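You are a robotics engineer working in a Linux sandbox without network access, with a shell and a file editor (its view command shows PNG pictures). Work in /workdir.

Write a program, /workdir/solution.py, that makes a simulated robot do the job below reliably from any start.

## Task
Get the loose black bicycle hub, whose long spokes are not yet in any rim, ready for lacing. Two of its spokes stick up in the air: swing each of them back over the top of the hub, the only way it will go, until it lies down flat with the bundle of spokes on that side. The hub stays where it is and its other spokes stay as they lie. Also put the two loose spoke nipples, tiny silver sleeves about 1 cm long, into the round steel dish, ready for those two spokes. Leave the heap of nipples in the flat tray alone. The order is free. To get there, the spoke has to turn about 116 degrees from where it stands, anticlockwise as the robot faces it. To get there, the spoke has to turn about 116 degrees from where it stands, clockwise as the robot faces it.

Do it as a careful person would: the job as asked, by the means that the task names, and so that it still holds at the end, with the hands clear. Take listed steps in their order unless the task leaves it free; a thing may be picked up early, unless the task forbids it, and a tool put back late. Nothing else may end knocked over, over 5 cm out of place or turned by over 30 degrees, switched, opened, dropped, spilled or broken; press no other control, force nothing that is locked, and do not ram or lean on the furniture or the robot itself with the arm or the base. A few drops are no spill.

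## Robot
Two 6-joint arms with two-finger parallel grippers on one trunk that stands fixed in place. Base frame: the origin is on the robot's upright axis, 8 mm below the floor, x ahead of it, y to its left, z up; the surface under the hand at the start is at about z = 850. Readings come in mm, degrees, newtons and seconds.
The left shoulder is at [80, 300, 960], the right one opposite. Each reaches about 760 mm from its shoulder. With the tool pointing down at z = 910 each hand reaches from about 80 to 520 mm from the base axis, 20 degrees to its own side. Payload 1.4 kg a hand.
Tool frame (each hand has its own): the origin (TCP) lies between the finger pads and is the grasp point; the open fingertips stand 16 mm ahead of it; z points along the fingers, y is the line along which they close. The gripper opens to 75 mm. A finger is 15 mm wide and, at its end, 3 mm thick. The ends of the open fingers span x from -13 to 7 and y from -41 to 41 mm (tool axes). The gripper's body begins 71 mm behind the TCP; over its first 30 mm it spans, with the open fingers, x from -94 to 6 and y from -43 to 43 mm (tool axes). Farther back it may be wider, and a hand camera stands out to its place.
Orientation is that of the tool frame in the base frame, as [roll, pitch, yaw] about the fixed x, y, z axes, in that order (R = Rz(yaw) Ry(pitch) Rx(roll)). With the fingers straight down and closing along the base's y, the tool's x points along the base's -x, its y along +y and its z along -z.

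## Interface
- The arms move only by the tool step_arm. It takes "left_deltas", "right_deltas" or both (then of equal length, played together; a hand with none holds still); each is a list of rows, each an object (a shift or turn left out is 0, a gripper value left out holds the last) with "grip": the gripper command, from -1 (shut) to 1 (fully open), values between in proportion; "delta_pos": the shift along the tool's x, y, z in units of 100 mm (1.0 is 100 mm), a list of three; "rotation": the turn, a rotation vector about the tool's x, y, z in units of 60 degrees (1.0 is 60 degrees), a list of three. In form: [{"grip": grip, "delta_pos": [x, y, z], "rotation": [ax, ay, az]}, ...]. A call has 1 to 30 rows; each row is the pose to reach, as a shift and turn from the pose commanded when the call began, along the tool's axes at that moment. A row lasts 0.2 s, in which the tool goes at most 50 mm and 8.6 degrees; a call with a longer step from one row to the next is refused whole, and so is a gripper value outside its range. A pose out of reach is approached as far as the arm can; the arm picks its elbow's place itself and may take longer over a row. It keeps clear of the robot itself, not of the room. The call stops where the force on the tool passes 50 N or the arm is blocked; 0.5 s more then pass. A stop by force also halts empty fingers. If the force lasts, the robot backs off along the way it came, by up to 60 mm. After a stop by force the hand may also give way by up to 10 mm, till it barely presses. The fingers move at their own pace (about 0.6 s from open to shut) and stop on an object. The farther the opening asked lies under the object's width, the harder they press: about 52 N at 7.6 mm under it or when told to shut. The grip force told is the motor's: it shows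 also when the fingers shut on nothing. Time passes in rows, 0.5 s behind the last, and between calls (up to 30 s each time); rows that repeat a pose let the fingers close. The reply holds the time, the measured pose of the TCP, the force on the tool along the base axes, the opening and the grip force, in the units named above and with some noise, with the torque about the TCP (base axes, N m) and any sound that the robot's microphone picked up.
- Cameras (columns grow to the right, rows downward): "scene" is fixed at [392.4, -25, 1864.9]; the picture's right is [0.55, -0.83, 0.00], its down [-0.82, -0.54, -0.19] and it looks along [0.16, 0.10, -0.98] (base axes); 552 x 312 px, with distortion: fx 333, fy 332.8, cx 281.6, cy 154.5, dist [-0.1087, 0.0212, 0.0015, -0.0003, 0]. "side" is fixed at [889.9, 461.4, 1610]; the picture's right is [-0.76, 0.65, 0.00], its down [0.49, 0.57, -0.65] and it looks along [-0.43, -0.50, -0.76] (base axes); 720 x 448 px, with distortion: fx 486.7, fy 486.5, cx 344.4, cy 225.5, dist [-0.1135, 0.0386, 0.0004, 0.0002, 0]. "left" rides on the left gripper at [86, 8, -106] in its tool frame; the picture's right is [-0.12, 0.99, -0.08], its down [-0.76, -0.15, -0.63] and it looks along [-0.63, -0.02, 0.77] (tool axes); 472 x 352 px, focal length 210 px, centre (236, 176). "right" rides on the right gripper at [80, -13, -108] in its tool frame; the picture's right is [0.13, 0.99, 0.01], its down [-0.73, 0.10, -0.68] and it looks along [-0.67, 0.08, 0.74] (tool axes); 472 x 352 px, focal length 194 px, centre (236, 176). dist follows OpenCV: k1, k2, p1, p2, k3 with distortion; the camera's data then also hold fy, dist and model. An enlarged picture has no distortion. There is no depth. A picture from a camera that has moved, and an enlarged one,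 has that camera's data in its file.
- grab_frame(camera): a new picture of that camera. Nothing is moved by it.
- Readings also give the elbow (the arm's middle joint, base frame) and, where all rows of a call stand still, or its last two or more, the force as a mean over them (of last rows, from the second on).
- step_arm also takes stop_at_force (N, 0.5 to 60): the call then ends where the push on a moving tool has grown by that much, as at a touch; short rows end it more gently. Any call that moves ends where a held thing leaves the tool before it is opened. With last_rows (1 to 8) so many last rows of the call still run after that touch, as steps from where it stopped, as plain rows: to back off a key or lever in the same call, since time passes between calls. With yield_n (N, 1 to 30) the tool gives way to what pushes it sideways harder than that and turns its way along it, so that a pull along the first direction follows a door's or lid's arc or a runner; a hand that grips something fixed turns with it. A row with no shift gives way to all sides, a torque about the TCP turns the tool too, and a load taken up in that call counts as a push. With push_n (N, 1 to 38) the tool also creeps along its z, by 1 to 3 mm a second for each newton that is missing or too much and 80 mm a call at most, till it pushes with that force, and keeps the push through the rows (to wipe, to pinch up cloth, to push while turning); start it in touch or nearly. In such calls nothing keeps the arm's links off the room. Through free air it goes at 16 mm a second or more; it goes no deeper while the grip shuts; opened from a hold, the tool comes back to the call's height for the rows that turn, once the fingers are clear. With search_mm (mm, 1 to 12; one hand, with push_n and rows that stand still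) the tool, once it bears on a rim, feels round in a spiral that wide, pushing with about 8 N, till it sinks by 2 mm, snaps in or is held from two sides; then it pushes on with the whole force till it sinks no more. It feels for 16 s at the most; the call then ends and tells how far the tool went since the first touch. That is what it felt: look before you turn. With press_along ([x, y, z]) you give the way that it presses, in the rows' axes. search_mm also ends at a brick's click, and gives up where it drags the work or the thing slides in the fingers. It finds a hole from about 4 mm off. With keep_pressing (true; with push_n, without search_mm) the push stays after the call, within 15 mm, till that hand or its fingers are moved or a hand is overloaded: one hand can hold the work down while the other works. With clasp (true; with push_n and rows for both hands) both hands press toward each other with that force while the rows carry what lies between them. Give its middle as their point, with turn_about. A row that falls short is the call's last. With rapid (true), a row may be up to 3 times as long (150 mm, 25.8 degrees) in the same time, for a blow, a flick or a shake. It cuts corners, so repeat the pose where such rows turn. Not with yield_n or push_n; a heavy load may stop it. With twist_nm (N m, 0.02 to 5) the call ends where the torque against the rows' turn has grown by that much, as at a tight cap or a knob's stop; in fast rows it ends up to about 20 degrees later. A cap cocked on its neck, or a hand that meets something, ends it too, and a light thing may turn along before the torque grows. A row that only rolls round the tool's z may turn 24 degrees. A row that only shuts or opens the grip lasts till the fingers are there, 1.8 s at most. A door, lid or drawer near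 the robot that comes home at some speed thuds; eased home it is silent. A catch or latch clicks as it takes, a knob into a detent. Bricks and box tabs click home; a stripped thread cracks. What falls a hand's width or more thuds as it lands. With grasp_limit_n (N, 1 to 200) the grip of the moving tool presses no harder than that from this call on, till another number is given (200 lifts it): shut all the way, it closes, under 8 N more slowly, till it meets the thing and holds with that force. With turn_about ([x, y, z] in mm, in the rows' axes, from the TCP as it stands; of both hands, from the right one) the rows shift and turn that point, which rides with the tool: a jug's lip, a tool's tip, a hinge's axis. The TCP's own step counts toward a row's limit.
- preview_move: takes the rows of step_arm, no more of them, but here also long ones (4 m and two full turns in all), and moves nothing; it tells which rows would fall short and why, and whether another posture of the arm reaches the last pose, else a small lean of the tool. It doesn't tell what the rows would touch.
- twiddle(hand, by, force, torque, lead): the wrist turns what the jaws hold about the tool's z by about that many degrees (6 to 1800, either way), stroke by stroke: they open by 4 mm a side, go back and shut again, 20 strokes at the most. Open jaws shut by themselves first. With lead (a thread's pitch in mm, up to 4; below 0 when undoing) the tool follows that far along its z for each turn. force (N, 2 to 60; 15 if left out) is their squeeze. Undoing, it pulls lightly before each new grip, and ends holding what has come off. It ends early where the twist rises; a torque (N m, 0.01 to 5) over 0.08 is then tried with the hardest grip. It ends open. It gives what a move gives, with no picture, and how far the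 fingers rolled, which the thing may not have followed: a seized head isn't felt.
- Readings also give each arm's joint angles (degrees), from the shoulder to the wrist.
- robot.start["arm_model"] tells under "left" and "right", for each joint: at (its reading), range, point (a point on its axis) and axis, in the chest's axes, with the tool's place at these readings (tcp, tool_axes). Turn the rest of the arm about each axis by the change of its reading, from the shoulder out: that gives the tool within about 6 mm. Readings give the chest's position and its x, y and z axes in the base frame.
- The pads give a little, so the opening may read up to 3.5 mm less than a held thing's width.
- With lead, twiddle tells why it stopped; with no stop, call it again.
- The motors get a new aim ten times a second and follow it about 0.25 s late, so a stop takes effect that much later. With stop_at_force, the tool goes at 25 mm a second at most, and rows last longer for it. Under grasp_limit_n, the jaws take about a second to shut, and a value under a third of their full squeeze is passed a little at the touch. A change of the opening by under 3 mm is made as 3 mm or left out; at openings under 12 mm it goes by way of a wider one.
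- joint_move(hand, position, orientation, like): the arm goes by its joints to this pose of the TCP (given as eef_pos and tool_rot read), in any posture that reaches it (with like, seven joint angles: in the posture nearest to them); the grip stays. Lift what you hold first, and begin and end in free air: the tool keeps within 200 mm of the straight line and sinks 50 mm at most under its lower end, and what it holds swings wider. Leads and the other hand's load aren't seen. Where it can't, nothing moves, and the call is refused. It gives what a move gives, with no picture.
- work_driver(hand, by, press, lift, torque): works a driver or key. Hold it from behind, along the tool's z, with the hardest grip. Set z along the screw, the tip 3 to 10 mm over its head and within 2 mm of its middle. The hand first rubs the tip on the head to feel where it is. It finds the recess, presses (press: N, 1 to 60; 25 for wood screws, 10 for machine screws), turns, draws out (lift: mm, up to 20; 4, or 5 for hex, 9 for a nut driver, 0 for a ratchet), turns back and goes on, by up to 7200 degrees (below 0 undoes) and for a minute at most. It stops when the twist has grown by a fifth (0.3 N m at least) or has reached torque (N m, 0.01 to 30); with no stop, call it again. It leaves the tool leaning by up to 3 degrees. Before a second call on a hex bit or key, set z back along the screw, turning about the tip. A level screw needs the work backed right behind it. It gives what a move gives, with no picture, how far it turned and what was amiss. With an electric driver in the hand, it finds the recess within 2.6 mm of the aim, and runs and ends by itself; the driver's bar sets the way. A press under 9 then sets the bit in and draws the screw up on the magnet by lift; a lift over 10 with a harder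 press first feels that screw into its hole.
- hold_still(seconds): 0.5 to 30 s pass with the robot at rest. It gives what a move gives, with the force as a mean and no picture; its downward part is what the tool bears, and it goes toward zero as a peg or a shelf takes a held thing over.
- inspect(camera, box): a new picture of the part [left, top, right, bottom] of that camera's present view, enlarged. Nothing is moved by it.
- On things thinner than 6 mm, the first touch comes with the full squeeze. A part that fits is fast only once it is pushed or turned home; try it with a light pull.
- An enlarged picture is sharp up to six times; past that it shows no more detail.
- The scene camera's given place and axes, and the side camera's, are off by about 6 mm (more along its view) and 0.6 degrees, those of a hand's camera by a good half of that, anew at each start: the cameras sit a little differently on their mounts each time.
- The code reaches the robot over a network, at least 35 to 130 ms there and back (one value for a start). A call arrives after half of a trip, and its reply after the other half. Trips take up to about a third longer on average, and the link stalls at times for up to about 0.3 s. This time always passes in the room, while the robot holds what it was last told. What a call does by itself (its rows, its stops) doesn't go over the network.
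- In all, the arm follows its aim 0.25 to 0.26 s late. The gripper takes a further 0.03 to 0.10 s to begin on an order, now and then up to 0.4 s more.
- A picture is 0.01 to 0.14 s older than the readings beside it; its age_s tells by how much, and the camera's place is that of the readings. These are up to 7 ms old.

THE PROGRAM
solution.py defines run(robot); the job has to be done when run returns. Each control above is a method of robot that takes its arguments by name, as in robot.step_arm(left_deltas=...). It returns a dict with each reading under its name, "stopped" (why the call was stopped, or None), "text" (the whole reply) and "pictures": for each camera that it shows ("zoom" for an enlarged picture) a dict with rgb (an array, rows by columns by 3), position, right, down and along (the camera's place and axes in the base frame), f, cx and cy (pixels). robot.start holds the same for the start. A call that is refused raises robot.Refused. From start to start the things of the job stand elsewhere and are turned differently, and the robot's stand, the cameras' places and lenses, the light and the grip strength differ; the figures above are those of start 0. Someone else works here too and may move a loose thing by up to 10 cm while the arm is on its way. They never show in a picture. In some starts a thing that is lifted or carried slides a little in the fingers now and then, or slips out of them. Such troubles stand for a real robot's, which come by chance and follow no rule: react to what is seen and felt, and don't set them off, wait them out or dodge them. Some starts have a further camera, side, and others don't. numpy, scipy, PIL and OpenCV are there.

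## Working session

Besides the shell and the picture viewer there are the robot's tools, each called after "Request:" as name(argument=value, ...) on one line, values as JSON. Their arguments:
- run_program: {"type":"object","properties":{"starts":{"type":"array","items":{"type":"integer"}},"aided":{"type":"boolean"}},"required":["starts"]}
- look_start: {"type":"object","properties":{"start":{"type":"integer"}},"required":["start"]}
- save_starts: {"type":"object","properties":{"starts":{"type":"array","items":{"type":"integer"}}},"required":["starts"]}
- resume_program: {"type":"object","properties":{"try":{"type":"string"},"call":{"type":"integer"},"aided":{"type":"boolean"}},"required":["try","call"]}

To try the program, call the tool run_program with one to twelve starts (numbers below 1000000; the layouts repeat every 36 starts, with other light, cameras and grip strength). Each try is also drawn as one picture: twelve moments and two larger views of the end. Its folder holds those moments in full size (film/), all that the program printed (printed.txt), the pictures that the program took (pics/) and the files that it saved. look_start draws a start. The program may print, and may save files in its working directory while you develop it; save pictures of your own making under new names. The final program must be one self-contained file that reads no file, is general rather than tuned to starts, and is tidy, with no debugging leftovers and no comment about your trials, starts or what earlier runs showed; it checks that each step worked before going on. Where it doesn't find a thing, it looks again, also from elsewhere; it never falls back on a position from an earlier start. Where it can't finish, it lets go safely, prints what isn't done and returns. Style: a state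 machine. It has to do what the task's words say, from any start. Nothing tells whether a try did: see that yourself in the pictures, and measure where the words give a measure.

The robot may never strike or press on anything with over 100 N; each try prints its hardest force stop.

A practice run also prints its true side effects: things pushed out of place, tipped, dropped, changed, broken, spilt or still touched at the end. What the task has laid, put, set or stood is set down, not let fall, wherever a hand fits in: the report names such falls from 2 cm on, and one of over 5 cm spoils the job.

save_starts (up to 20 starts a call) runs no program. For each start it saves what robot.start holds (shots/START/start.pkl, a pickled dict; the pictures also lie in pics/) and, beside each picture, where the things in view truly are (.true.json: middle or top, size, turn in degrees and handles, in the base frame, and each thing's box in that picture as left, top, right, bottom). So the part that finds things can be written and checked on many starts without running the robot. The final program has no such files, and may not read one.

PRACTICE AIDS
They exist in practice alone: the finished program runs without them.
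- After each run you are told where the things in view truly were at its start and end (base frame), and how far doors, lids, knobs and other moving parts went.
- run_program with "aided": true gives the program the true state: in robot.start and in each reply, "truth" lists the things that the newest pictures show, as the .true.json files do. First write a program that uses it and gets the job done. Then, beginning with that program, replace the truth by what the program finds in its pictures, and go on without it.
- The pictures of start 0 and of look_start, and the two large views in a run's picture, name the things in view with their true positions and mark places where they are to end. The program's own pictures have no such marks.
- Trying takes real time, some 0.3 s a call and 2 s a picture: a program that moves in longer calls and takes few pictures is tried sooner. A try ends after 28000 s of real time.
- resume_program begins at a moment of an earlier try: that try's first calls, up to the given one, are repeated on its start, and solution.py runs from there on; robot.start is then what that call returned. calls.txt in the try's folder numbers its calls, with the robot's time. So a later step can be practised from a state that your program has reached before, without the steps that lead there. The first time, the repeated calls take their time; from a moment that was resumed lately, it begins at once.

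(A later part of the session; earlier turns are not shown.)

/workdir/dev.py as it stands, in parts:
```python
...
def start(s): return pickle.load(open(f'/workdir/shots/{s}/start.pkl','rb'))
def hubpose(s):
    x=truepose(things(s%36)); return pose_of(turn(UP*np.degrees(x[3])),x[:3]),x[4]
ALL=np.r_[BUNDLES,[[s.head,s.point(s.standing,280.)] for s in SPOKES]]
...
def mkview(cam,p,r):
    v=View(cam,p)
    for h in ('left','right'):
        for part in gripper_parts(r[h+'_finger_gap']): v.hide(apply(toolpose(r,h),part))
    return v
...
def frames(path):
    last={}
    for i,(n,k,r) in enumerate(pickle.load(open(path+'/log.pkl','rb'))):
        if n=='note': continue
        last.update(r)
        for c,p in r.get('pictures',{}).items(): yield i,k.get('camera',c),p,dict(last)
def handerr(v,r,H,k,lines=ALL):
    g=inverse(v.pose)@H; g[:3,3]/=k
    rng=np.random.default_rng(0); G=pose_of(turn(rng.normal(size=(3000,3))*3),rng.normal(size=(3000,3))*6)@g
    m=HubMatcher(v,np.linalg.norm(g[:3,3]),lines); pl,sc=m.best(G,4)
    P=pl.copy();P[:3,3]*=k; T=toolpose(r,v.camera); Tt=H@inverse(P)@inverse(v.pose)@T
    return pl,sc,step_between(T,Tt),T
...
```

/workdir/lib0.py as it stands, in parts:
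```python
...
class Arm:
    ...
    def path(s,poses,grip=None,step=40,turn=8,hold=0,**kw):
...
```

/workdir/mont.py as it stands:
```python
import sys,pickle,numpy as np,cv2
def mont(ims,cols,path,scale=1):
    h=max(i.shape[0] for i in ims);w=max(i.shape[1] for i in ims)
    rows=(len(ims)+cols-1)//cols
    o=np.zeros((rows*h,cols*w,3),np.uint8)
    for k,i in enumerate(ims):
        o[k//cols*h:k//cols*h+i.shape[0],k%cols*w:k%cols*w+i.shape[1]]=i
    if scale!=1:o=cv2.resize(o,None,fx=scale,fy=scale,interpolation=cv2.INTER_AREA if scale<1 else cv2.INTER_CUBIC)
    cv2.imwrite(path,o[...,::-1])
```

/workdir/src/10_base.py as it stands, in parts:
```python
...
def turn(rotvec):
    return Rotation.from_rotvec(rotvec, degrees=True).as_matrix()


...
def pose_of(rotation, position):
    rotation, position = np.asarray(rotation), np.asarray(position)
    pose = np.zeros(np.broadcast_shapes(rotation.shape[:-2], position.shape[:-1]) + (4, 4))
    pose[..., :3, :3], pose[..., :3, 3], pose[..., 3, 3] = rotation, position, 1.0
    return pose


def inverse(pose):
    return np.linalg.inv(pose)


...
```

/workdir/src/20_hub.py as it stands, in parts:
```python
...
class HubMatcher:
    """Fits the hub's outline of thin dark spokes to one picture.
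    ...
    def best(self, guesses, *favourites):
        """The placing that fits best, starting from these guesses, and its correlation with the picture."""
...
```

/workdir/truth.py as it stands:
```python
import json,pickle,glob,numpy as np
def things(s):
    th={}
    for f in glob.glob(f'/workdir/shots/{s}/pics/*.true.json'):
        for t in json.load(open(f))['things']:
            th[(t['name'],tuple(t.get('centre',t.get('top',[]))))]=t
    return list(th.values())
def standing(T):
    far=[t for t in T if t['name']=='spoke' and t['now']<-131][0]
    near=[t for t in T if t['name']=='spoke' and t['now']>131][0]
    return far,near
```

```bash
cd /workdir && cat src/50_kin.py src/60_rig.py devlog.py e3.py dev.py
```

```text
# ---------------------------------------------------------------- the arms

WIDEST_GAP = 75.0
STRAIGHTEST_ELBOW = 12.0
JOINT_LAG = np.array([0.2, 0.6, 0.4, 0.25, 0.3, 0.3])  # first guess at what friction holds back
JOINT_RESOLUTION = np.array([0.05, 0.05, 0.06, 0.1, 0.12, 0.3])


def dot(a, b):
    return (a * b).sum(-1)


def tool_axes(forward, closing):
    """The tool's rotation with its fingers along `forward`, closing as nearly as may be along `closing`."""
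    z = unit(forward)
    x = unit(np.cross(closing, z))
    return np.stack(np.broadcast_arrays(x, np.cross(z, x), z), -1)


def pointing(heading, dip):
    """The direction with this heading that points `dip` below the level."""
    return level(heading) * cos(dip)[..., None] - UP * sin(dip)[..., None]


class Linkage:
    """An arm in closed form: a turntable, three parallel hinges, a sideways hinge and a roll."""

    def __init__(self, model, chest):
        used = np.linalg.norm(model["axis"], axis=1) > 0.5
        points = apply(chest, model["point"])[used]
        axes = np.array(model["axis"])[used] @ chest[:3, :3].T
        home = chest @ pose_of(np.transpose(model["tool_axes"]), model["tcp"])
        knuckle = points[5] + axes[5] * dot(points[4] - points[5], axes[5])
        self.foot = np.r_[points[0, :2], points[1, 2]]
        self.lengths = np.linalg.norm(np.diff([self.foot, *points[1:4], knuckle], axis=0), axis=1)
        self.knuckle = apply(inverse(home), knuckle)
        joints = self.joints(home)
        own_axes = [step_between(self.pose(joints), self.pose(joints + step))[:3] for step in np.eye(6)]
        travel = np.array(model["range"])[used] - np.array(model["at"])[used, None]
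        self.limits = np.sort(joints[:, None] + np.sign(dot(axes, np.array(own_axes)))[:, None] * travel)
        self.limits[2, 0] = STRAIGHTEST_ELBOW

    def joints(self, pose):
        """The joint angles for a tool pose or many. A pose out of reach gives a straight elbow."""
        offset, upper, fore, link = self.lengths
        x, z = pose[..., :3, 0], pose[..., :3, 2]
        knuckle = pose[..., :3, :3] @ self.knuckle + pose[..., :3, 3]
        heading = atan2(knuckle[..., 1] - self.foot[1], knuckle[..., 0] - self.foot[0])
        out, across = level(heading), level(heading + 90)
        hinge = unit(np.cross(across, z))
        along = np.cross(hinge, across)
        span = knuckle - link * along - self.foot - offset * out
        bend = np.degrees(np.arccos(np.clip((dot(span, span) - upper ** 2 - fore ** 2) / (2 * upper * fore), -1, 1)))
        lift = atan2(dot(span, out), span[..., 2]) - atan2(fore * sin(bend), upper + fore * cos(bend))
        pitch = 90 + atan2(-along[..., 2], dot(along, out))
        return np.stack([heading, lift, bend, pitch - lift - bend, atan2(dot(z, across), dot(z, along)),
                         atan2(dot(np.cross(hinge, x), z), dot(hinge, x))], -1)

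    def pose(self, joints):
        offset, upper, fore, link = self.lengths
        heading, lift, bend, pitch, swing, roll = np.moveaxis(np.asarray(joints, float), -1, 0)
        along, across = pointing(heading, lift + bend + pitch - 90), level(heading + 90)
        knuckle = (self.foot + offset * level(heading) + upper * pointing(heading, lift - 90)
                   + fore * pointing(heading, lift + bend - 90) + link * along)
        hinge = np.cross(across, along)
        z = cos(swing)[..., None] * along + sin(swing)[..., None] * across
        x = cos(roll)[..., None] * hinge + sin(roll)[..., None] * np.cross(z, hinge)
        axes = np.stack([x, np.cross(z, x), z], -1)
        return pose_of(axes, knuckle - axes @ self.knuckle)

    def margin(self, joints):
        """How many degrees are left to the nearest joint limit."""
        return np.minimum(joints - self.limits[:, 0], self.limits[:, 1] - joints).min(-1)


class Setback(Exception):
    """A step did not work as planned."""


class Arm:
    """One arm. Its methods take and give true poses, which differ from the readings by `errors`."""

    def __init__(self, rig, name):
        self.rig, self.name = rig, name
        start = rig.robot.start
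        self.linkage = Linkage(start["arm_model"][name],
                               pose_of(np.transpose(start["chest axes"]), start["chest position"]))
        self.side = np.sign(self.linkage.foot[1])
        self.errors = np.zeros(9)  # offsets of the six joints, and of the tool along its own axes
        self.mount = np.zeros(3)  # offset of the hand camera along the tool's axes
        self.command = self.reading
        self.lag = np.outer([-1, 1], JOINT_LAG)  # command minus reading, after a joint went down or up

    @property
    def reading(self):
        readings = self.rig.readings
        return pose_of(Rotation.from_euler("xyz", readings[self.name + "_tool_rot"], degrees=True).as_matrix(),
                       readings[self.name + "_eef_pos"])

    @property
    def pose(self):
        return self.corrected(self.reading, self.errors)

    @property
    def gap(self):
        return self.rig.readings[self.name + "_finger_gap"]

    def corrected(self, reading, errors):
        return self.linkage.pose(self.linkage.joints(reading) + errors[:6]) @ pose_of(np.eye(3), errors[6:])

    def joints_for(self, pose):
        """What the joints read when the tool is truly at this pose."""
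        return self.linkage.joints(pose @ pose_of(np.eye(3), -self.errors[6:])) - self.errors[:6]

    def margin(self, pose):
        return self.linkage.margin(self.joints_for(pose))

    def joint_path(self, start, end, count=16):
        joints = np.linspace(self.joints_for(start), self.joints_for(end), count)
        return self.corrected(self.linkage.pose(joints), self.errors)

    def follow(self, poses, gap=None, stride=40.0, touching=False):
        """Go through the poses at up to `stride` a row, leading each joint by what its friction holds back.

        `gap` is the opening for the whole way, or one for each pose.
        """
        poses = np.reshape(poses, (-1, 4, 4))
        if self.margin(poses)[-1] < 0:
            raise Setback(f"the {self.name} hand cannot reach its goal")
        at, command = self.linkage.joints(np.array([self.reading, self.command]))
        lead, ways, rows = command - at, np.zeros(6), []
        for goal, opening in zip(self.joints_for(poses), np.broadcast_to(gap, len(poses))):
            moves = np.abs(goal - at) > JOINT_RESOLUTION
            ways = np.where(moves, np.sign(goal - at), ways)
            lead = np.select([ways < 0, ways > 0], self.lag, lead)
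            goal = np.where(moves, goal, at)
            count = self._rows_between(at, goal, stride)
            for joints in np.linspace(at, goal, count + 1)[1:] + lead:
                joints = np.clip(joints, *(self.linkage.limits + [0.7, -0.7]).T)
                parts = np.linspace(command, joints, self._rows_between(command, joints, 46.0) + 1)[1:]
                rows += [(pose, opening) for pose in self.linkage.pose(parts)]
                command = joints
            at = goal
        self._play(rows)
        if not touching:
            lead = np.clip(command - self.linkage.joints(self.reading), -2.5, 2.5)
            self.lag = np.where([ways < 0, ways > 0], lead, self.lag)

    def _rows_between(self, start, end, stride):
        poses = self.linkage.pose(np.linspace(start, end, 5))
        steps = 4 * np.array([step_between(a, b) for a, b in zip(poses, poses[1:])])
        return max(1, int(np.ceil((np.linalg.norm(steps.reshape(-1, 2, 3), axis=-1) / [8.0, stride]).max())))

    def _play(self, rows, **options):
        for first in range(0, len(rows), 30):
            batch, deltas = rows[first:first + 30], []
            for pose, opening in batch:
                step = inverse(self.command) @ pose
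                deltas.append({"delta_pos": (step[:3, 3] / 100).tolist(),
                               "rotation": (rotvec(step[:3, :3]) / 60).tolist()})
                if opening is not None:
                    deltas[-1]["grip"] = float(2 * opening / WIDEST_GAP - 1)
            reply = self.rig.call("step_arm", **{self.name + "_deltas": deltas}, **options)
            self.command = batch[-1][0]
            if reply["stopped"] or "out of reach" in reply["text"]:
                self._rebase()
                raise Setback(f"the {self.name} hand stopped short: {reply['stopped'] or 'out of reach'}")

    def _rebase(self):
        """After a stop the commanded pose is unknown, so take up from where the arm is."""
        self.command, self.lag = self.reading, np.outer([-1, 1], JOINT_LAG)

    def settle(self, pose, tolerance, **options):
        """Go to a pose nearby and take up what friction leaves short."""
        for _ in range(5):
            self.follow(pose, **options)
            if np.linalg.norm(self.pose[:3, 3] - pose[:3, 3]) < tolerance:
                break

    def grip(self, gap, **options):
        self._play([(self.command, gap)] * 4, **options)


# ---------------------------------------------------------------- the robot and what it knows

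class Rig:
    """The robot with its latest readings, its arms and its cameras."""

    def __init__(self, robot):
        self.robot = robot
        self.readings = dict(robot.start)
        self.arms = {name: Arm(self, name) for name in ("left", "right")}
        self.lenses = {name: View(name, picture) for name, picture in robot.start["pictures"].items()}
        self.fixed = [name for name in self.lenses if name not in self.arms]
        self.stated = {name: lens.pose if name in self.fixed else inverse(self.arms[name].reading) @ lens.pose
                       for name, lens in self.lenses.items()}
        self.surveyed = {name: self.stated[name] for name in self.fixed}

    def call(self, control, **arguments):
        try:
            reply = getattr(self.robot, control)(**arguments)
        except self.robot.Refused as refusal:
            raise Setback(f"{control} was refused: {refusal}") from refusal
        self.readings.update(reply)
        return reply

    def on_hand(self, arm):
        """The pose of an arm's camera in its tool frame."""
        return shifted(self.stated[arm.name], arm.mount)

    def camera_pose(self, camera):
        if camera in self.fixed:
            return self.surveyed[camera]
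        return self.arms[camera].pose @ self.on_hand(self.arms[camera])

    def view(self, camera, picture):
        view = View(camera, picture)
        view.pose = self.camera_pose(camera)
        for arm in self.arms.values():
            for part in gripper_parts(arm.gap):
                view.hide(apply(arm.pose, part))
        return view

    def look(self, camera, points=None):
        """A new picture: the whole one, or an enlarged part that holds these points."""
        if points is None:
            return self.view(camera, self.call("grab_frame", camera=camera)["pictures"][camera])
        lens = self.lenses[camera]
        pixels = np.clip(lens.pixels(apply(inverse(self.camera_pose(camera)), points)), 0, lens.size)
        size = lens.size * np.clip((np.ptp(pixels, axis=0) / lens.size).max(), 1 / 6, 1)
        low = np.clip((pixels.min(0) + pixels.max(0) - size) / 2, 0, lens.size - size)
        box = [int(round(edge)) for edge in (*low, *(low + size))]
        return self.view(camera, self.call("inspect", camera=camera, box=box)["pictures"]["zoom"])


class Hub:
    """The hub's pose and scale, worked out from all sightings together with the errors of arms and cameras."""

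    def __init__(self, rig):
        self.rig = rig
        self.pose, self.scale = None, 1.0
        self.angles = {spoke: spoke.standing for spoke in SPOKES}
        self.places = []  # x, y and heading for each place that the hub has lain at
        self.sightings = []  # camera, its pose in the hub's frame, the arm's reading, index of the place

    @property
    def bench(self):
        return self.pose[2, 3] - AXLE_HEIGHT * self.scale

    def points(self, nominal):
        return apply(self.pose, self.scale * np.asarray(nominal, float))

    def lines(self):
        own = [[spoke.head, spoke.point(angle, SPOKE_LENGTH)] for spoke, angle in self.angles.items()]
        return np.r_[BUNDLES, own]

    def placing(self, view):
        placing = inverse(view.pose) @ self.pose
        return pose_of(placing[:3, :3], placing[:3, 3] / self.scale)

    def search(self, view):
        """Look for the hub all over a picture."""
        matcher = HubMatcher(view, np.linalg.norm(view.origin - WORKSPACE.mean(0)), self.lines())
        return matcher.best(matcher.guesses_anywhere())

    def track(self, view, doubt):
        """Look for the hub near its known place, with a camera that may point `doubt` degrees off."""
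        rng, expected = np.random.default_rng(0), self.placing(view)
        guesses = pose_of(turn(rng.normal(0, doubt, (3000, 3))), rng.normal(0, 4 * doubt, (3000, 3))) @ expected
        return HubMatcher(view, np.linalg.norm(expected[:3, 3]), self.lines()).best(guesses, expected)

    def add(self, view, placing, moved=False):
        """Take in a sighting and work everything out anew."""
        if moved or not self.places:
            self.pose = view.pose @ pose_of(placing[:3, :3], placing[:3, 3] * self.scale)
            self.places.append([*self.pose[:2, 3], atan2(self.pose[1, 0], self.pose[0, 0])])
        arm = self.rig.arms.get(view.camera)
        self.sightings.append((view.camera, inverse(placing), arm and arm.reading, len(self.places) - 1))
        self._solve()

    def _solve(self):
        rig = self.rig

        def unpack(x):
            poses = [pose_of(turn(heading * UP), [a, b, x[0]]) for a, b, heading in x[20:].reshape(-1, 3)]
            cameras = [poses[place] @ pose_of(seat[:3, :3], seat[:3, 3] * x[1] / 100)
                       for _, seat, _, place in self.sightings]
            return dict(zip(rig.arms, x[2:20].reshape(2, 9))), poses, cameras

        def misfit(x):
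            errors, _, cameras = unpack(x)
            terms = [[(x[1] - 97) / 8], x[2:20] / np.tile(ARM_DOUBT, 2)]
            for (camera, _, reading, _), pose in zip(self.sightings, cameras):
                if reading is None:
                    terms.append(step_between(rig.stated[camera], pose) / np.repeat([0.5, 6.0], 3))
                else:
                    arm = rig.arms[camera]
                    terms.append(step_between(arm.corrected(reading, errors[camera]), pose @ inverse(rig.on_hand(arm)))
                                 / np.repeat([0.6, 2.5], 3))
            return np.concatenate(terms)

        x = least_squares(misfit, np.r_[self.pose[2, 3], 100 * self.scale,
                                        np.ravel([arm.errors for arm in rig.arms.values()]), np.ravel(self.places)],
                          loss="soft_l1", f_scale=1.5, ftol=1e-5).x
        errors, poses, cameras = unpack(x)
        self.pose, self.scale, self.places = poses[-1], x[1] / 100, x[20:].reshape(-1, 3).tolist()
        for name, arm in rig.arms.items():
            arm.errors = errors[name]
        for (camera, _, reading, _), pose in zip(self.sightings, cameras):
            if reading is None:
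                rig.surveyed[camera] = pose


ARM_DOUBT = np.array([0.7, 0.8, 1.0, 2.5, 2.5, 2.5, 3.0, 3.0, 12.0])

import pickle
class Log:
    def __init__(s,robot):
        s.r=robot; s.log=[('start',{},robot.start)]; s.start=robot.start; s.Refused=robot.Refused
    def __getattr__(s,n):
        def f(**k):
            r=getattr(s.r,n)(**k); s.log.append((n,k,r)); return r
        return f
    def save(s): pickle.dump(s.log,open('log.pkl','wb'))
np.set_printoptions(precision=1,suppress=True,linewidth=220)
def P(*a):
    with open('out.txt','a') as f: print(*a,file=f)
def cage(hub,spoke,angle,reach,yaw,dip,depth):
    s=spoke.direction(angle)@hub.pose[:3,:3].T
    z=pointing(yaw,dip)@hub.pose[:3,:3].T
    R=tool_axes(z,np.cross(s,z))
    return pose_of(R,hub.points(spoke.point(angle,reach))-R@np.array([-6,0,TIP-depth]))
def run(robot):
    rb=Log(robot); rig=Rig(rb); hub=Hub(rig)
    def tr(): return [(t['now'],t['pivot']) for t in rig.readings['truth'] if t['name']=='spoke'][:2]
    try:
        for a in rig.arms.values(): a.mount,sc=mount_shift(rig.lenses[a.name],a.reading,a.gap); P(a.mount,sc)
        v=rig.view('scene',robot.start['pictures']['scene']); pl,sc=hub.search(v)
        v=rig.look('scene',apply(v.pose@pl,hub.lines().reshape(-1,3)*1.08)); pl,sc=hub.search(v); hub.add(v,pl); P(sc,hub.pose[:3,3],hub.scale)
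        park={}
        for a in rig.arms.values():
            if a.pose[2,3]<950: a.follow(shifted(a.pose,UP*100))
            park[a]=a.linkage.pose([a.side*15,-20,95,75,0,0]); a.follow(park[a],gap=0); P('park',a.pose[:3,3],step_between(park[a],a.pose))
        for a,spoke in ((rig.arms['right'],SPOKES[0]),(rig.arms['left'],SPOKES[1])):
            for i,(c,roll) in enumerate((([-300,a.side*200,260],0),([-230,a.side*130,150],-a.side*50),([-300,0,260],0))):
                cam=hub.points(c); R=tool_axes(hub.points([0,0,20])-cam,np.cross(UP,hub.pose[:3,3]-cam))@turn([0,0,roll])@turn([0,18,0])
                T=pose_of(R,cam-R@rig.on_hand(a)[:3,3]); P('margin',a.margin(T))
                if a.margin(T)<3: continue
                a.follow(T); P('track err',step_between(T,a.pose))
                v=rig.look(a.name); pl,sc=hub.track(v,4 if i==0 else 1.5); b=a.pose
                if sc>.45: hub.add(v,pl)
                P(a.name,'%.2f'%sc,hub.pose[:3,3],'%.3f'%hub.scale,a.errors,step_between(b,a.pose))
            u=np.linspace(0,1,26); ang=spoke.standing+(spoke.flat-spoke.side*6.5-spoke.standing)*u
            path=cage(hub,spoke,ang,160+70*u,-a.side*20*(1-u),20+20*u,24)
            P('margins',a.margin(path))
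            pre=shifted(path[0],-path[0][:3,2]*55); a.follow(shifted(pre,-pre[:3,2]*40),gap=50); a.settle(pre,2); P(step_between(pre,a.pose))
            v=rig.look(a.name); pl,sc=hub.track(v,1); e=hub.placing(v); P('pre',sc,apply(inverse(pl),apply(inverse(rig.on_hand(a)),np.zeros(3))/hub.scale)-apply(inverse(e),apply(inverse(rig.on_hand(a)),np.zeros(3))/hub.scale))
            a.follow(path[0],stride=15); rig.look(a.name); rig.look('scene',hub.points(hub.lines().reshape(-1,3))); P(tr())
            for i in range(1,26,5):
                a.follow(path[i:i+5],gap=[38,26,14,14,14] if i==1 else 14,stride=20); rig.look('scene',circle(a.pose[:3,3],110)+UP*np.tile([-60,60],12)[:,None]); P(ang[i+4].round(),step_between(path[i+4],a.pose),tr())
            rig.look(a.name)
            for d in (10,20,30,45):
                a.follow(shifted(path[-1],-hub.pose[:3,0]*d),stride=6); rig.look('scene',circle(a.pose[:3,3],110)+UP*np.tile([-60,60],12)[:,None]); P(d,apply(a.pose,[0,0,16]),tr())
            a.follow(shifted(a.pose,UP*120-hub.pose[:3,0]*50)); 
            T=pose_of(tool_axes(-UP,[0,1,0]),[400,a.side*230,hub.bench+60]); a.follow(shifted(T,UP*40),gap=24); a.settle(T,1)
            for dz in range(30,64,4):
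                a.follow(shifted(T,-UP*dz),touching=True); P('touch',60-16-dz,a.pose[:3,3]-[400,a.side*230,hub.bench+16],'read',a.reading[2,3]-16,rig.readings[a.name+'_ft_force'])
            a.follow(shifted(T,UP*40)); a.follow(park[a])
        rig.look('scene',hub.points(hub.lines().reshape(-1,3)))
    finally: rb.save()
import glob,pickle,time,sys
for f in sorted(glob.glob('/workdir/src/[0-8]*.py')): exec(compile(open(f).read(),f,'exec'))
from truth import things
from hub0 import truepose
from mont import mont
np.set_printoptions(precision=1,suppress=True,linewidth=220)
def start(s): return pickle.load(open(f'/workdir/shots/{s}/start.pkl','rb'))
def hubpose(s):
    x=truepose(things(s%36)); return pose_of(turn(UP*np.degrees(x[3])),x[:3]),x[4]
ALL=np.r_[BUNDLES,[[s.head,s.point(s.standing,280.)] for s in SPOKES]]
def toolpose(r,h): return pose_of(Rotation.from_euler('xyz',r[h+'_tool_rot'],degrees=True).as_matrix(),r[h+'_eef_pos'])
def mkview(cam,p,r):
    v=View(cam,p)
    for h in ('left','right'):
        for part in gripper_parts(r[h+'_finger_gap']): v.hide(apply(toolpose(r,h),part))
    return v
def draw(v,pl,lines=ALL,z=1):
    im=cv2.resize(np.uint8(v.rgb*(0.6+0.4*v.free[...,None])),None,fx=z,fy=z)
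    for u in v.pixels(apply(pl,along_lines(lines,np.linspace(0,1,12)))): cv2.circle(im,tuple(np.int32(np.clip((u+.5)*z,-99,9999))),0,(0,255,255),-1)
    return im
def frames(path):
    last={}
    for i,(n,k,r) in enumerate(pickle.load(open(path+'/log.pkl','rb'))):
        if n=='note': continue
        last.update(r)
        for c,p in r.get('pictures',{}).items(): yield i,k.get('camera',c),p,dict(last)
def handerr(v,r,H,k,lines=ALL):
    g=inverse(v.pose)@H; g[:3,3]/=k
    rng=np.random.default_rng(0); G=pose_of(turn(rng.normal(size=(3000,3))*3),rng.normal(size=(3000,3))*6)@g
    m=HubMatcher(v,np.linalg.norm(g[:3,3]),lines); pl,sc=m.best(G,4)
    P=pl.copy();P[:3,3]*=k; T=toolpose(r,v.camera); Tt=H@inverse(P)@inverse(v.pose)@T
    return pl,sc,step_between(T,Tt),T
def links(st):
    chest=pose_of(np.transpose(st['chest axes']),st['chest position'])
    return {h:Linkage(st['arm_model'][h],chest) for h in ('left','right')}
```

View /workdir/runs/006_start1/film.png

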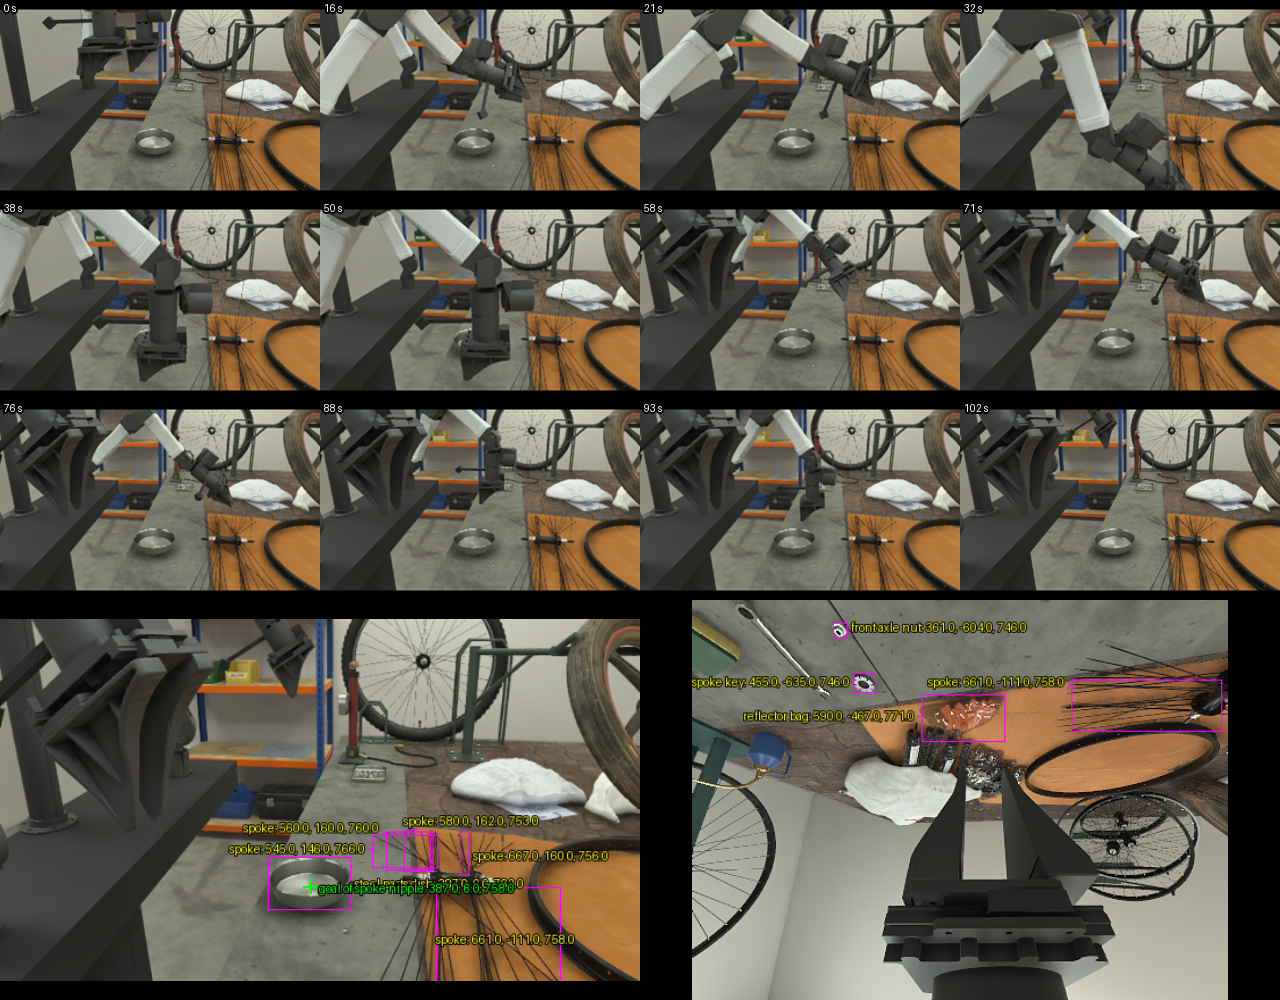

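```bash
cd /workdir && ls runs/006_start1/pics | grep png | tr '\n' ' '; ls runs/006_start1/film; cat truth.py; python -c "
import pickle,json
L=pickle.load(open('runs/006_start1/log.pkl','rb'))
for i in (0,-1):
    T=L[i][2]['truth']
    print([t for t in T if t['name']=='spoke'][:3])
print([t for t in T if t['name']!='spoke'][:12])
"
```

```text
000_left.png 000_right.png 000_scene.png 000_side.png 001_zoom.png 006_right.png 008_right.png 012_right.png 014_right.png 015_zoom.png 018_zoom.png 020_zoom.png 022_zoom.png 025_zoom.png 027_zoom.png 028_right.png 030_zoom.png 032_zoom.png 035_zoom.png 037_zoom.png 059_left.png 062_left.png 064_left.png 069_left.png 071_left.png 072_zoom.png 075_zoom.png 077_zoom.png 079_zoom.png 082_zoom.png 084_zoom.png 085_left.png 087_zoom.png 089_zoom.png 092_zoom.png 094_zoom.png 114_zoom.png 00_0s.png
01_16s.png
02_21s.png
03_32s.png
04_38s.png
05_50s.png
06_58s.png
07_71s.png
08_76s.png
09_88s.png
10_93s.png
11_102s.png
import json,pickle,glob,numpy as np
def things(s):
    th={}
    for f in glob.glob(f'/workdir/shots/{s}/pics/*.true.json'):
        for t in json.load(open(f))['things']:
            th[(t['name'],tuple(t.get('centre',t.get('top',[]))))]=t
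    return list(th.values())
def standing(T):
    far=[t for t in T if t['name']=='spoke' and t['now']<-131][0]
    near=[t for t in T if t['name']=='spoke' and t['now']>131][0]
    return far,near
[{'name': 'spoke', 'centre': [644.0, -11.0, 882.0], 'moves': 'turns', 'axis': [-1.0, 0.06, 0.0], 'pivot': [651.0, 35.0, 765.0], 'now': -131.8, 'shut_open': [-132.0, 132.0]}, {'name': 'spoke', 'centre': [605.0, 64.0, 876.0], 'moves': 'turns', 'axis': [-1.0, 0.06, 0.0], 'pivot': [596.0, -2.0, 769.0], 'now': 131.8, 'shut_open': [-132.0, 132.0]}, {'name': 'spoke', 'centre': [545.0, 147.0, 766.0], 'moves': 'turns', 'axis': [-1.0, 0.06, 0.0], 'pivot': [594.0, 32.0, 788.0], 'now': 61.4, 'shut_open': [-132.0, 132.0]}]
[{'name': 'spoke', 'centre': [667.0, 160.0, 756.0], 'moves': 'turns', 'axis': [-1.0, 0.06, 0.0], 'pivot': [651.0, 35.0, 766.0], 'now': -15.7, 'shut_open': [-132.0, 132.0]}, {'name': 'spoke', 'centre': [661.0, -111.0, 758.0], 'moves': 'turns', 'axis': [-1.0, 0.06, 0.0], 'pivot': [596.0, -2.0, 769.0], 'now': 3.9, 'shut_open': [-132.0, 132.0]}, {'name': 'spoke', 'centre': [545.0, 146.0, 766.0], 'moves': 'turns', 'axis': [-1.0, 0.06, 0.0], 'pivot': [594.0, 32.0, 789.0], 'now': 61.8, 'shut_open': [-132.0, 132.0]}]
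[{'name': 'spoke nipple', 'centre': [450.0, -91.0, 745.0], 'size': [6.0, 6.0, 11.0], 'yaw': -93.0, 'tilt': 82, 'foot_top_z': [741.0, 748.0]}, {'name': 'steel parts dish', 'centre': [387.0, 6.0, 762.0], 'size': [132.0, 129.0, 39.0], 'yaw': -99.0, 'tilt': 0, 'foot_top_z': [742.0, 781.0]}, {'name': 'front axle nut', 'centre': [361.0, -604.0, 746.0], 'size': [14.0, 12.0, 8.0], 'yaw': -129.0, 'tilt': 0, 'foot_top_z': [742.0, 751.0]}, {'name': 'rear axle nut', 'centre': [299.0, -626.0, 746.0], 'size': [16.0, 14.0, 8.0], 'yaw': -146.0, 'tilt': 0, 'foot_top_z': [742.0, 751.0]}, {'name': 'reflector bag', 'centre': [590.0, -467.0, 771.0], 'size': [179.0, 102.0, 51.0], 'yaw': -93.0, 'tilt': 0, 'foot_top_z': [746.0, 797.0]}, {'name': 'spoke key', 'centre': [455.0, -635.0, 746.0], 'size': [38.0, 38.0, 8.0], 'yaw': -83.0, 'tilt': 0, 'foot_top_z': [742.0, 751.0]}]
```

```bash
cd /workdir && python -c "
from mont import mont
import cv2,numpy as np
from PIL import Image
R='runs/006_start1/pics/'
ims=[np.array(Image.open(R+n+'.png').convert('RGB').resize((640,420))) for n in '012_right 014_right 015_zoom 018_zoom 020_zoom 022_zoom'.split()]
mont(ims,2,'v/a.png')
ims=[np.array(Image.open(R+n+'.png').convert('RGB').resize((640,420))) for n in '069_left 071_left 072_zoom 075_zoom 085_left 114_zoom'.split()]
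mont(ims,2,'v/b.png')
"; python -c "
import pickle,json
L=pickle.load(open('/workdir/runs/006_start1/log.pkl','rb'))
last=None
for i,(n,k,r) in enumerate(L):
    T=r.get('truth',[])
    s=[(t['now'],t['centre']) for t in T if t['name']=='spoke' and t['pivot'][0] in (650,651,652,595,596,597) and t['pivot'][1] in (34,35,36,-1,-2,-3)]
    if s!=last: print(i,n,s); last=s
"
```

```text
0 start [(-131.8, [644.0, -11.0, 882.0]), (131.8, [605.0, 64.0, 876.0])]
9 step_arm [(-131.8, [644.0, -11.0, 882.0]), (131.8, [605.0, 64.0, 876.0]), (27.3, [651.0, 161.0, 763.0])]
14 step_arm [(-131.8, [644.0, -11.0, 883.0]), (113.8, [615.0, 27.0, 891.0]), (27.5, [651.0, 161.0, 763.0])]
16 step_arm [(-131.8, [644.0, -11.0, 883.0]), (70.1, [664.0, -59.0, 860.0])]
17 inspect [(-131.8, [644.0, -11.0, 883.0]), (60.0, [664.0, -74.0, 849.0])]
18 step_arm [(-131.8, [644.0, -11.0, 883.0]), (3.7, [661.0, -111.0, 758.0])]
22 step_arm [(-131.8, [643.0, -11.0, 883.0]), (3.8, [661.0, -111.0, 758.0])]
50 step_arm [(-131.8, [643.0, -11.0, 883.0]), (3.8, [661.0, -111.0, 758.0]), (27.6, [651.0, 160.0, 763.0])]
54 step_arm [(-131.8, [643.0, -11.0, 883.0]), (3.8, [661.0, -111.0, 758.0])]
63 step_arm [(-113.2, [653.0, 28.0, 892.0]), (3.8, [661.0, -111.0, 758.0]), (27.6, [651.0, 160.0, 763.0])]
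65 step_arm [(-86.1, [657.0, 86.0, 881.0]), (3.8, [661.0, -111.0, 758.0]), (27.6, [651.0, 160.0, 763.0])]
66 inspect [(-86.0, [657.0, 86.0, 881.0]), (3.8, [661.0, -111.0, 758.0]), (27.6, [651.0, 160.0, 763.0])]
67 step_arm [(-63.4, [659.0, 127.0, 852.0]), (3.8, [661.0, -111.0, 758.0]), (27.6, [651.0, 160.0, 763.0])]
69 step_arm [(-38.6, [662.0, 154.0, 806.0]), (3.8, [661.0, -111.0, 758.0]), (27.6, [651.0, 160.0, 763.0])]
71 step_arm [(-15.7, [667.0, 160.0, 756.0]), (3.9, [661.0, -111.0, 758.0]), (27.6, [651.0, 160.0, 763.0])]
76 step_arm [(-15.7, [667.0, 160.0, 756.0]), (3.9, [661.0, -111.0, 758.0]), (27.6, [648.0, 160.0, 763.0])]
78 step_arm [(-15.7, [667.0, 160.0, 756.0]), (3.9, [661.0, -111.0, 758.0]), (27.6, [644.0, 160.0, 763.0])]
80 step_arm [(-15.7, [667.0, 160.0, 756.0]), (3.9, [661.0, -111.0, 758.0]), (27.7, [637.0, 160.0, 763.0])]
97 step_arm [(-15.7, [667.0, 160.0, 756.0]), (3.9, [661.0, -111.0, 758.0])]
```

View /workdir/v/a.png

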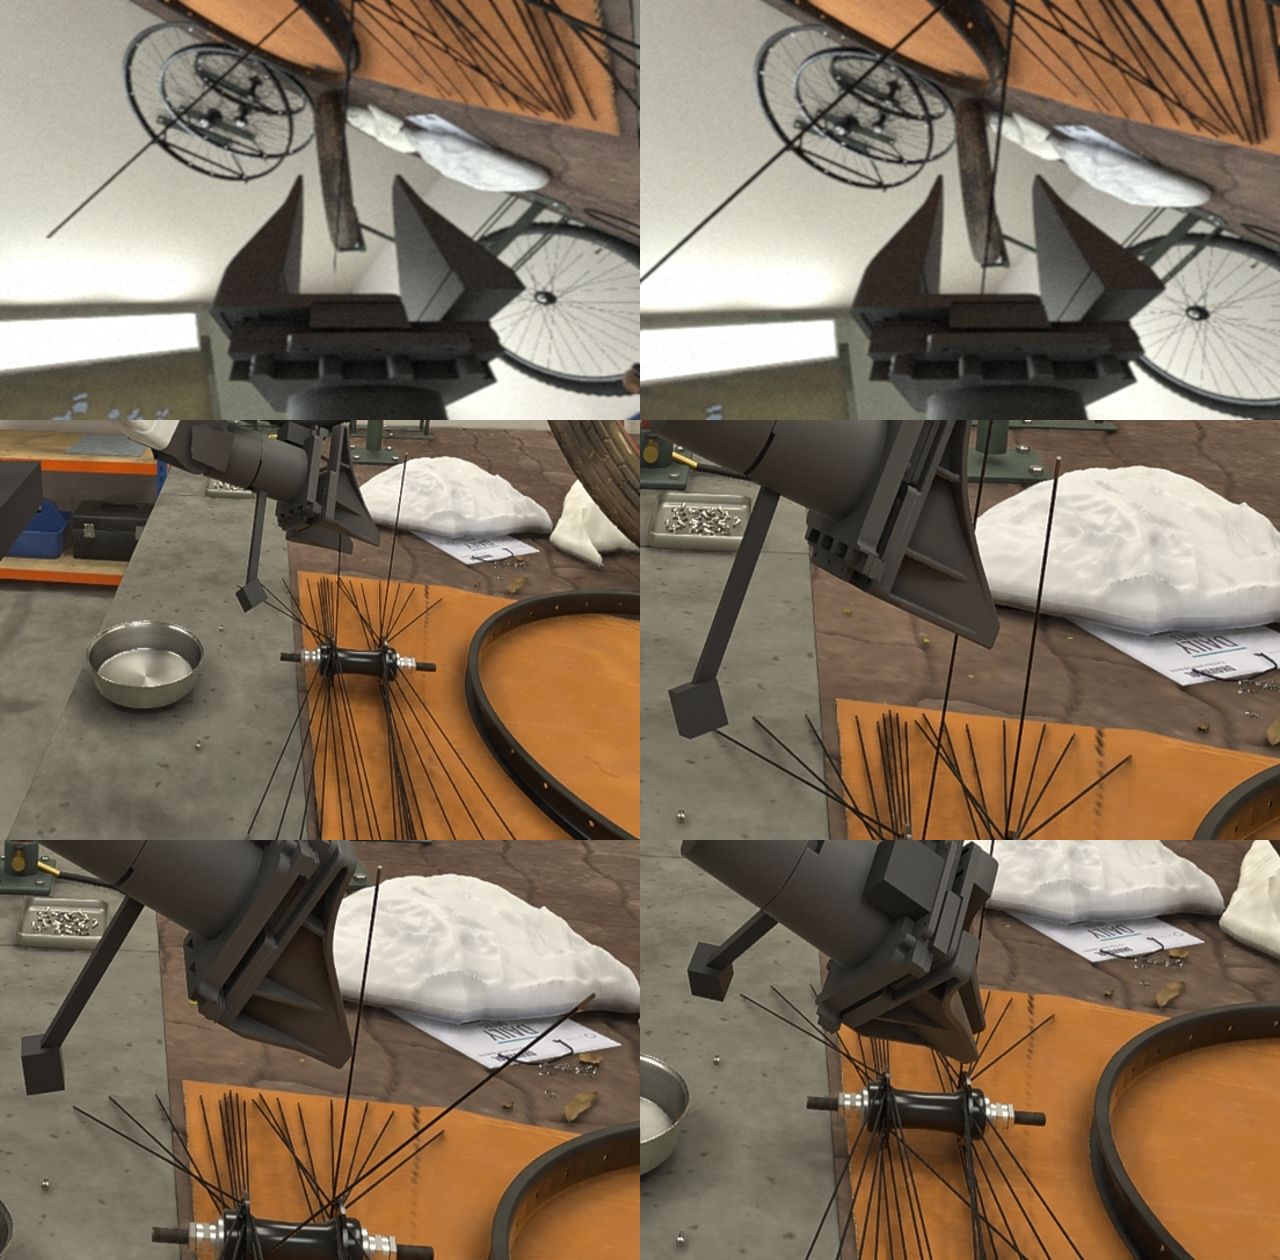

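```bash
cd /workdir
cat hub0.py; ls runs/005_start0/pics | head -8; cat runs/005_start0/pics/000_left.json; echo; python - <<'E'
import json
d=json.load(open('/workdir/shots/0/pics/000_left.true.json')) if __import__('os').path.exists('/workdir/shots/0/pics/000_left.true.json') else None
import glob;print(glob.glob('/workdir/shots/0/pics/*'))
print({k:v for k,v in d.items() if k!='things'}, d['things'][:3])
E
```

```text
import numpy as np, cv2
from scipy.spatial.transform import Rotation as Rot
SPOKE=280.
ROWS=[(-33.8,10,[-19.1,-26.2,-20.3,-15.4,-11.1,-6.6,-1.2,-1.8,-10.1]),
      (-28.8,30,[3.9,5.1,5.1,3.5,None,0.45,0.5,1.7,2.8]),
      (28.8,20,[-3.5,-4.9,-5.0,-4.1,-2.7,-2.0,-0.2,-0.6,None]),
      (33.8,0,[10,15,20,20,15,10,2,2,6])]
def model(rows=ROWS,phis=(31.9,-21.7)):
    out=[]
    for x,a0,spl in rows:
        for i,s in enumerate(spl):
            if s is None: continue
            a=np.radians(a0+40*i); side=1 if np.cos(a+.01)>0 else -1
            p=np.array([x,23.6*np.cos(a),23.6*np.sin(a)])
            dx=SPOKE*np.sin(np.radians(s)); dz=(-28 if x+dx>-75 else -32)-p[2]
            out.append([p,p+[dx,side*np.sqrt(SPOKE**2-dx*dx-dz*dz),dz]])
    for (x,a,dx),phi in zip(((-28.8,190,10),(28.8,340,-10)),phis):
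        a=np.radians(a);phi=np.radians(phi);p=np.array([x,23.6*np.cos(a),23.6*np.sin(a)])
        out.append([p,p+[dx,SPOKE*np.sin(phi),SPOKE*np.cos(phi)]])
    return np.array(out)
def truepose(T):
    "fit (o,yaw,k) to truth spokes"
    from scipy.optimize import least_squares
    sp=[t for t in T if t['name']=='spoke' and abs(t['now'])>=0]
    far=[t for t in sp if t['now']<-131][0]; near=[t for t in sp if t['now']>131][0]
    k=np.mean([np.linalg.norm(np.subtract(t['centre'],t['pivot'])) for t in sp])/140
    x=np.r_[(np.array(far['pivot'])+near['pivot'])/2+[0,0,6*k],np.arctan2(-far['axis'][1],-far['axis'][0]),k]
    M=model(); M=np.stack([M[:,0],M.mean(1)],1); M=np.r_[M[:25],M[34:]]
    O=np.array([[t['pivot'],t['centre']] for t in sp])
    W=lambda x:x[:3]+x[4]*M@Rot.from_euler('z',x[3]).as_matrix().T
    d=np.linalg.norm(W(x)[None]-O[:,None],axis=(2,3)); j=d.argmin(1); ok=d.min(1)<5
    return least_squares(lambda x:(W(x)[j]-O)[ok].ravel(),x).x
000_left.json
000_left.png
000_right.json
000_right.png
000_scene.json
000_scene.png
000_side.json
000_side.png
{"position": [310.9, 309.5, 991.1], "right": [0.1253, 0.9897, 0.0696], "down": [0.7625, -0.1409, 0.6314], "along": [0.6347, -0.0262, -0.7723], "f": 210.0, "cx": 236.0, "cy": 176.0, "age_s": 0.046}
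['/workdir/shots/0/pics/000_scene.png', '/workdir/shots/0/pics/000_left.json', '/workdir/shots/0/pics/000_left.png', '/workdir/shots/0/pics/000_side.true.json', '/workdir/shots/0/pics/000_scene.json', '/workdir/shots/0/pics/000_scene.true.json', '/workdir/shots/0/pics/000_right.true.json', '/workdir/shots/0/pics/000_right.png', '/workdir/shots/0/pics/000_left.true.json', '/workdir/shots/0/pics/000_side.json', '/workdir/shots/0/pics/000_right.json', '/workdir/shots/0/pics/000_side.png']
{'time_s': 0.0} [{'name': 'spoke', 'centre': [748.0, 11.0, 1011.0], 'moves': 'turns', 'axis': [-1.0, 0.05, 0.0], 'pivot': [756.0, 64.0, 876.0], 'now': -131.8, 'shut_open': [-132.0, 132.0]}, {'name': 'spoke', 'centre': [703.0, 97.0, 1003.0], 'moves': 'turns', 'axis': [-1.0, 0.05, 0.0], 'pivot': [694.0, 20.0, 880.0], 'now': 131.8, 'shut_open': [-132.0, 132.0]}, {'name': 'spoke nipple', 'centre': [525.0, -56.0, 853.0], 'size': [6.0, 6.0, 13.0], 'yaw': -93.0, 'tilt': 82, 'foot_top_z': [849.0, 857.0]}]
```

```bash
cd /workdir && sed -i 's/m.best(G,4)/m.best(G,g)/' dev.py && cat > t9.py <<'E'
from dev import *
# matcher scale bias on fixed cameras
out={'scene':[],'side':[]}
for s in range(0,36,2):
    st=start(s); H,k=hubpose(s)
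    for c in out:
        v=mkview(c,st['pictures'][c],st); g=inverse(v.pose)@H; g[:3,3]/=k
        m=HubMatcher(v,np.linalg.norm(g[:3,3]),ALL); rng=np.random.default_rng(0)
        pl,sc=m.best(pose_of(turn(rng.normal(size=(500,3))*.7),rng.normal(size=(500,3))*6)@g,g)
        if sc>.6: out[c].append([np.linalg.norm(pl[:3,3])/np.linalg.norm(g[:3,3])*100-100,np.linalg.norm(g[:3,3])])
for c in out: a=np.array(out[c]); print(c,a[:,0],a.mean(0),a[:,0].std())
for run,s in (('runs/005_start0',0),('runs/005_start1',1)):
    H,k=hubpose(s)
    for i,c,p,r in frames(run):
        if c not in('left','right') or i%3: continue
        v=mkview(c,p,r); g=inverse(v.pose)@H
        pl,sc,e,T=handerr(v,r,H,k)
        d=np.linalg.norm(g[:3,3])
        if sc>.5: print(s,c,i,'%.2f d=%.0f dd=%.1f'%(sc,d,np.linalg.norm(pl[:3,3])*k-d),e,T[:3,2])
E
python t9.py
```

```text
scene [-1.1 -2.4 -1.1 -2.6 -0.2 -1.6 -1.8 -1.3 -1.9 -2.5 -0.6 -0.4  1.4 -1.6  0.7 -0.8 -1.2 -1.9] [  -1.2 1010.7] 1.0363106684303225
side [-0.6 -0.3  0.7 -0.4 -0.4  0.3 -0.7  0.7 -0.2  0.3 -1.2 -1.1 -0.7  0.1  0.3 -0.6  0.5 -0.5] [ -0.2 920.9] 0.5638485851984488
0 right 0 0.69 d=555 dd=8.0 [ 1.2 -1.4  0.9  0.2 -5.7  4.6] [-0. -0. -1.]
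0 left 0 0.55 d=504 dd=68.0 [  -3.5   -0.9   18.4 -140.1 -137.7  -19.7] [ 0. -0. -1.]
1 left 0 0.65 d=533 dd=-6.8 [-2.5 -1.7 -1.5  7.1  1.9 -5.7] [-0. -0. -1.]
```

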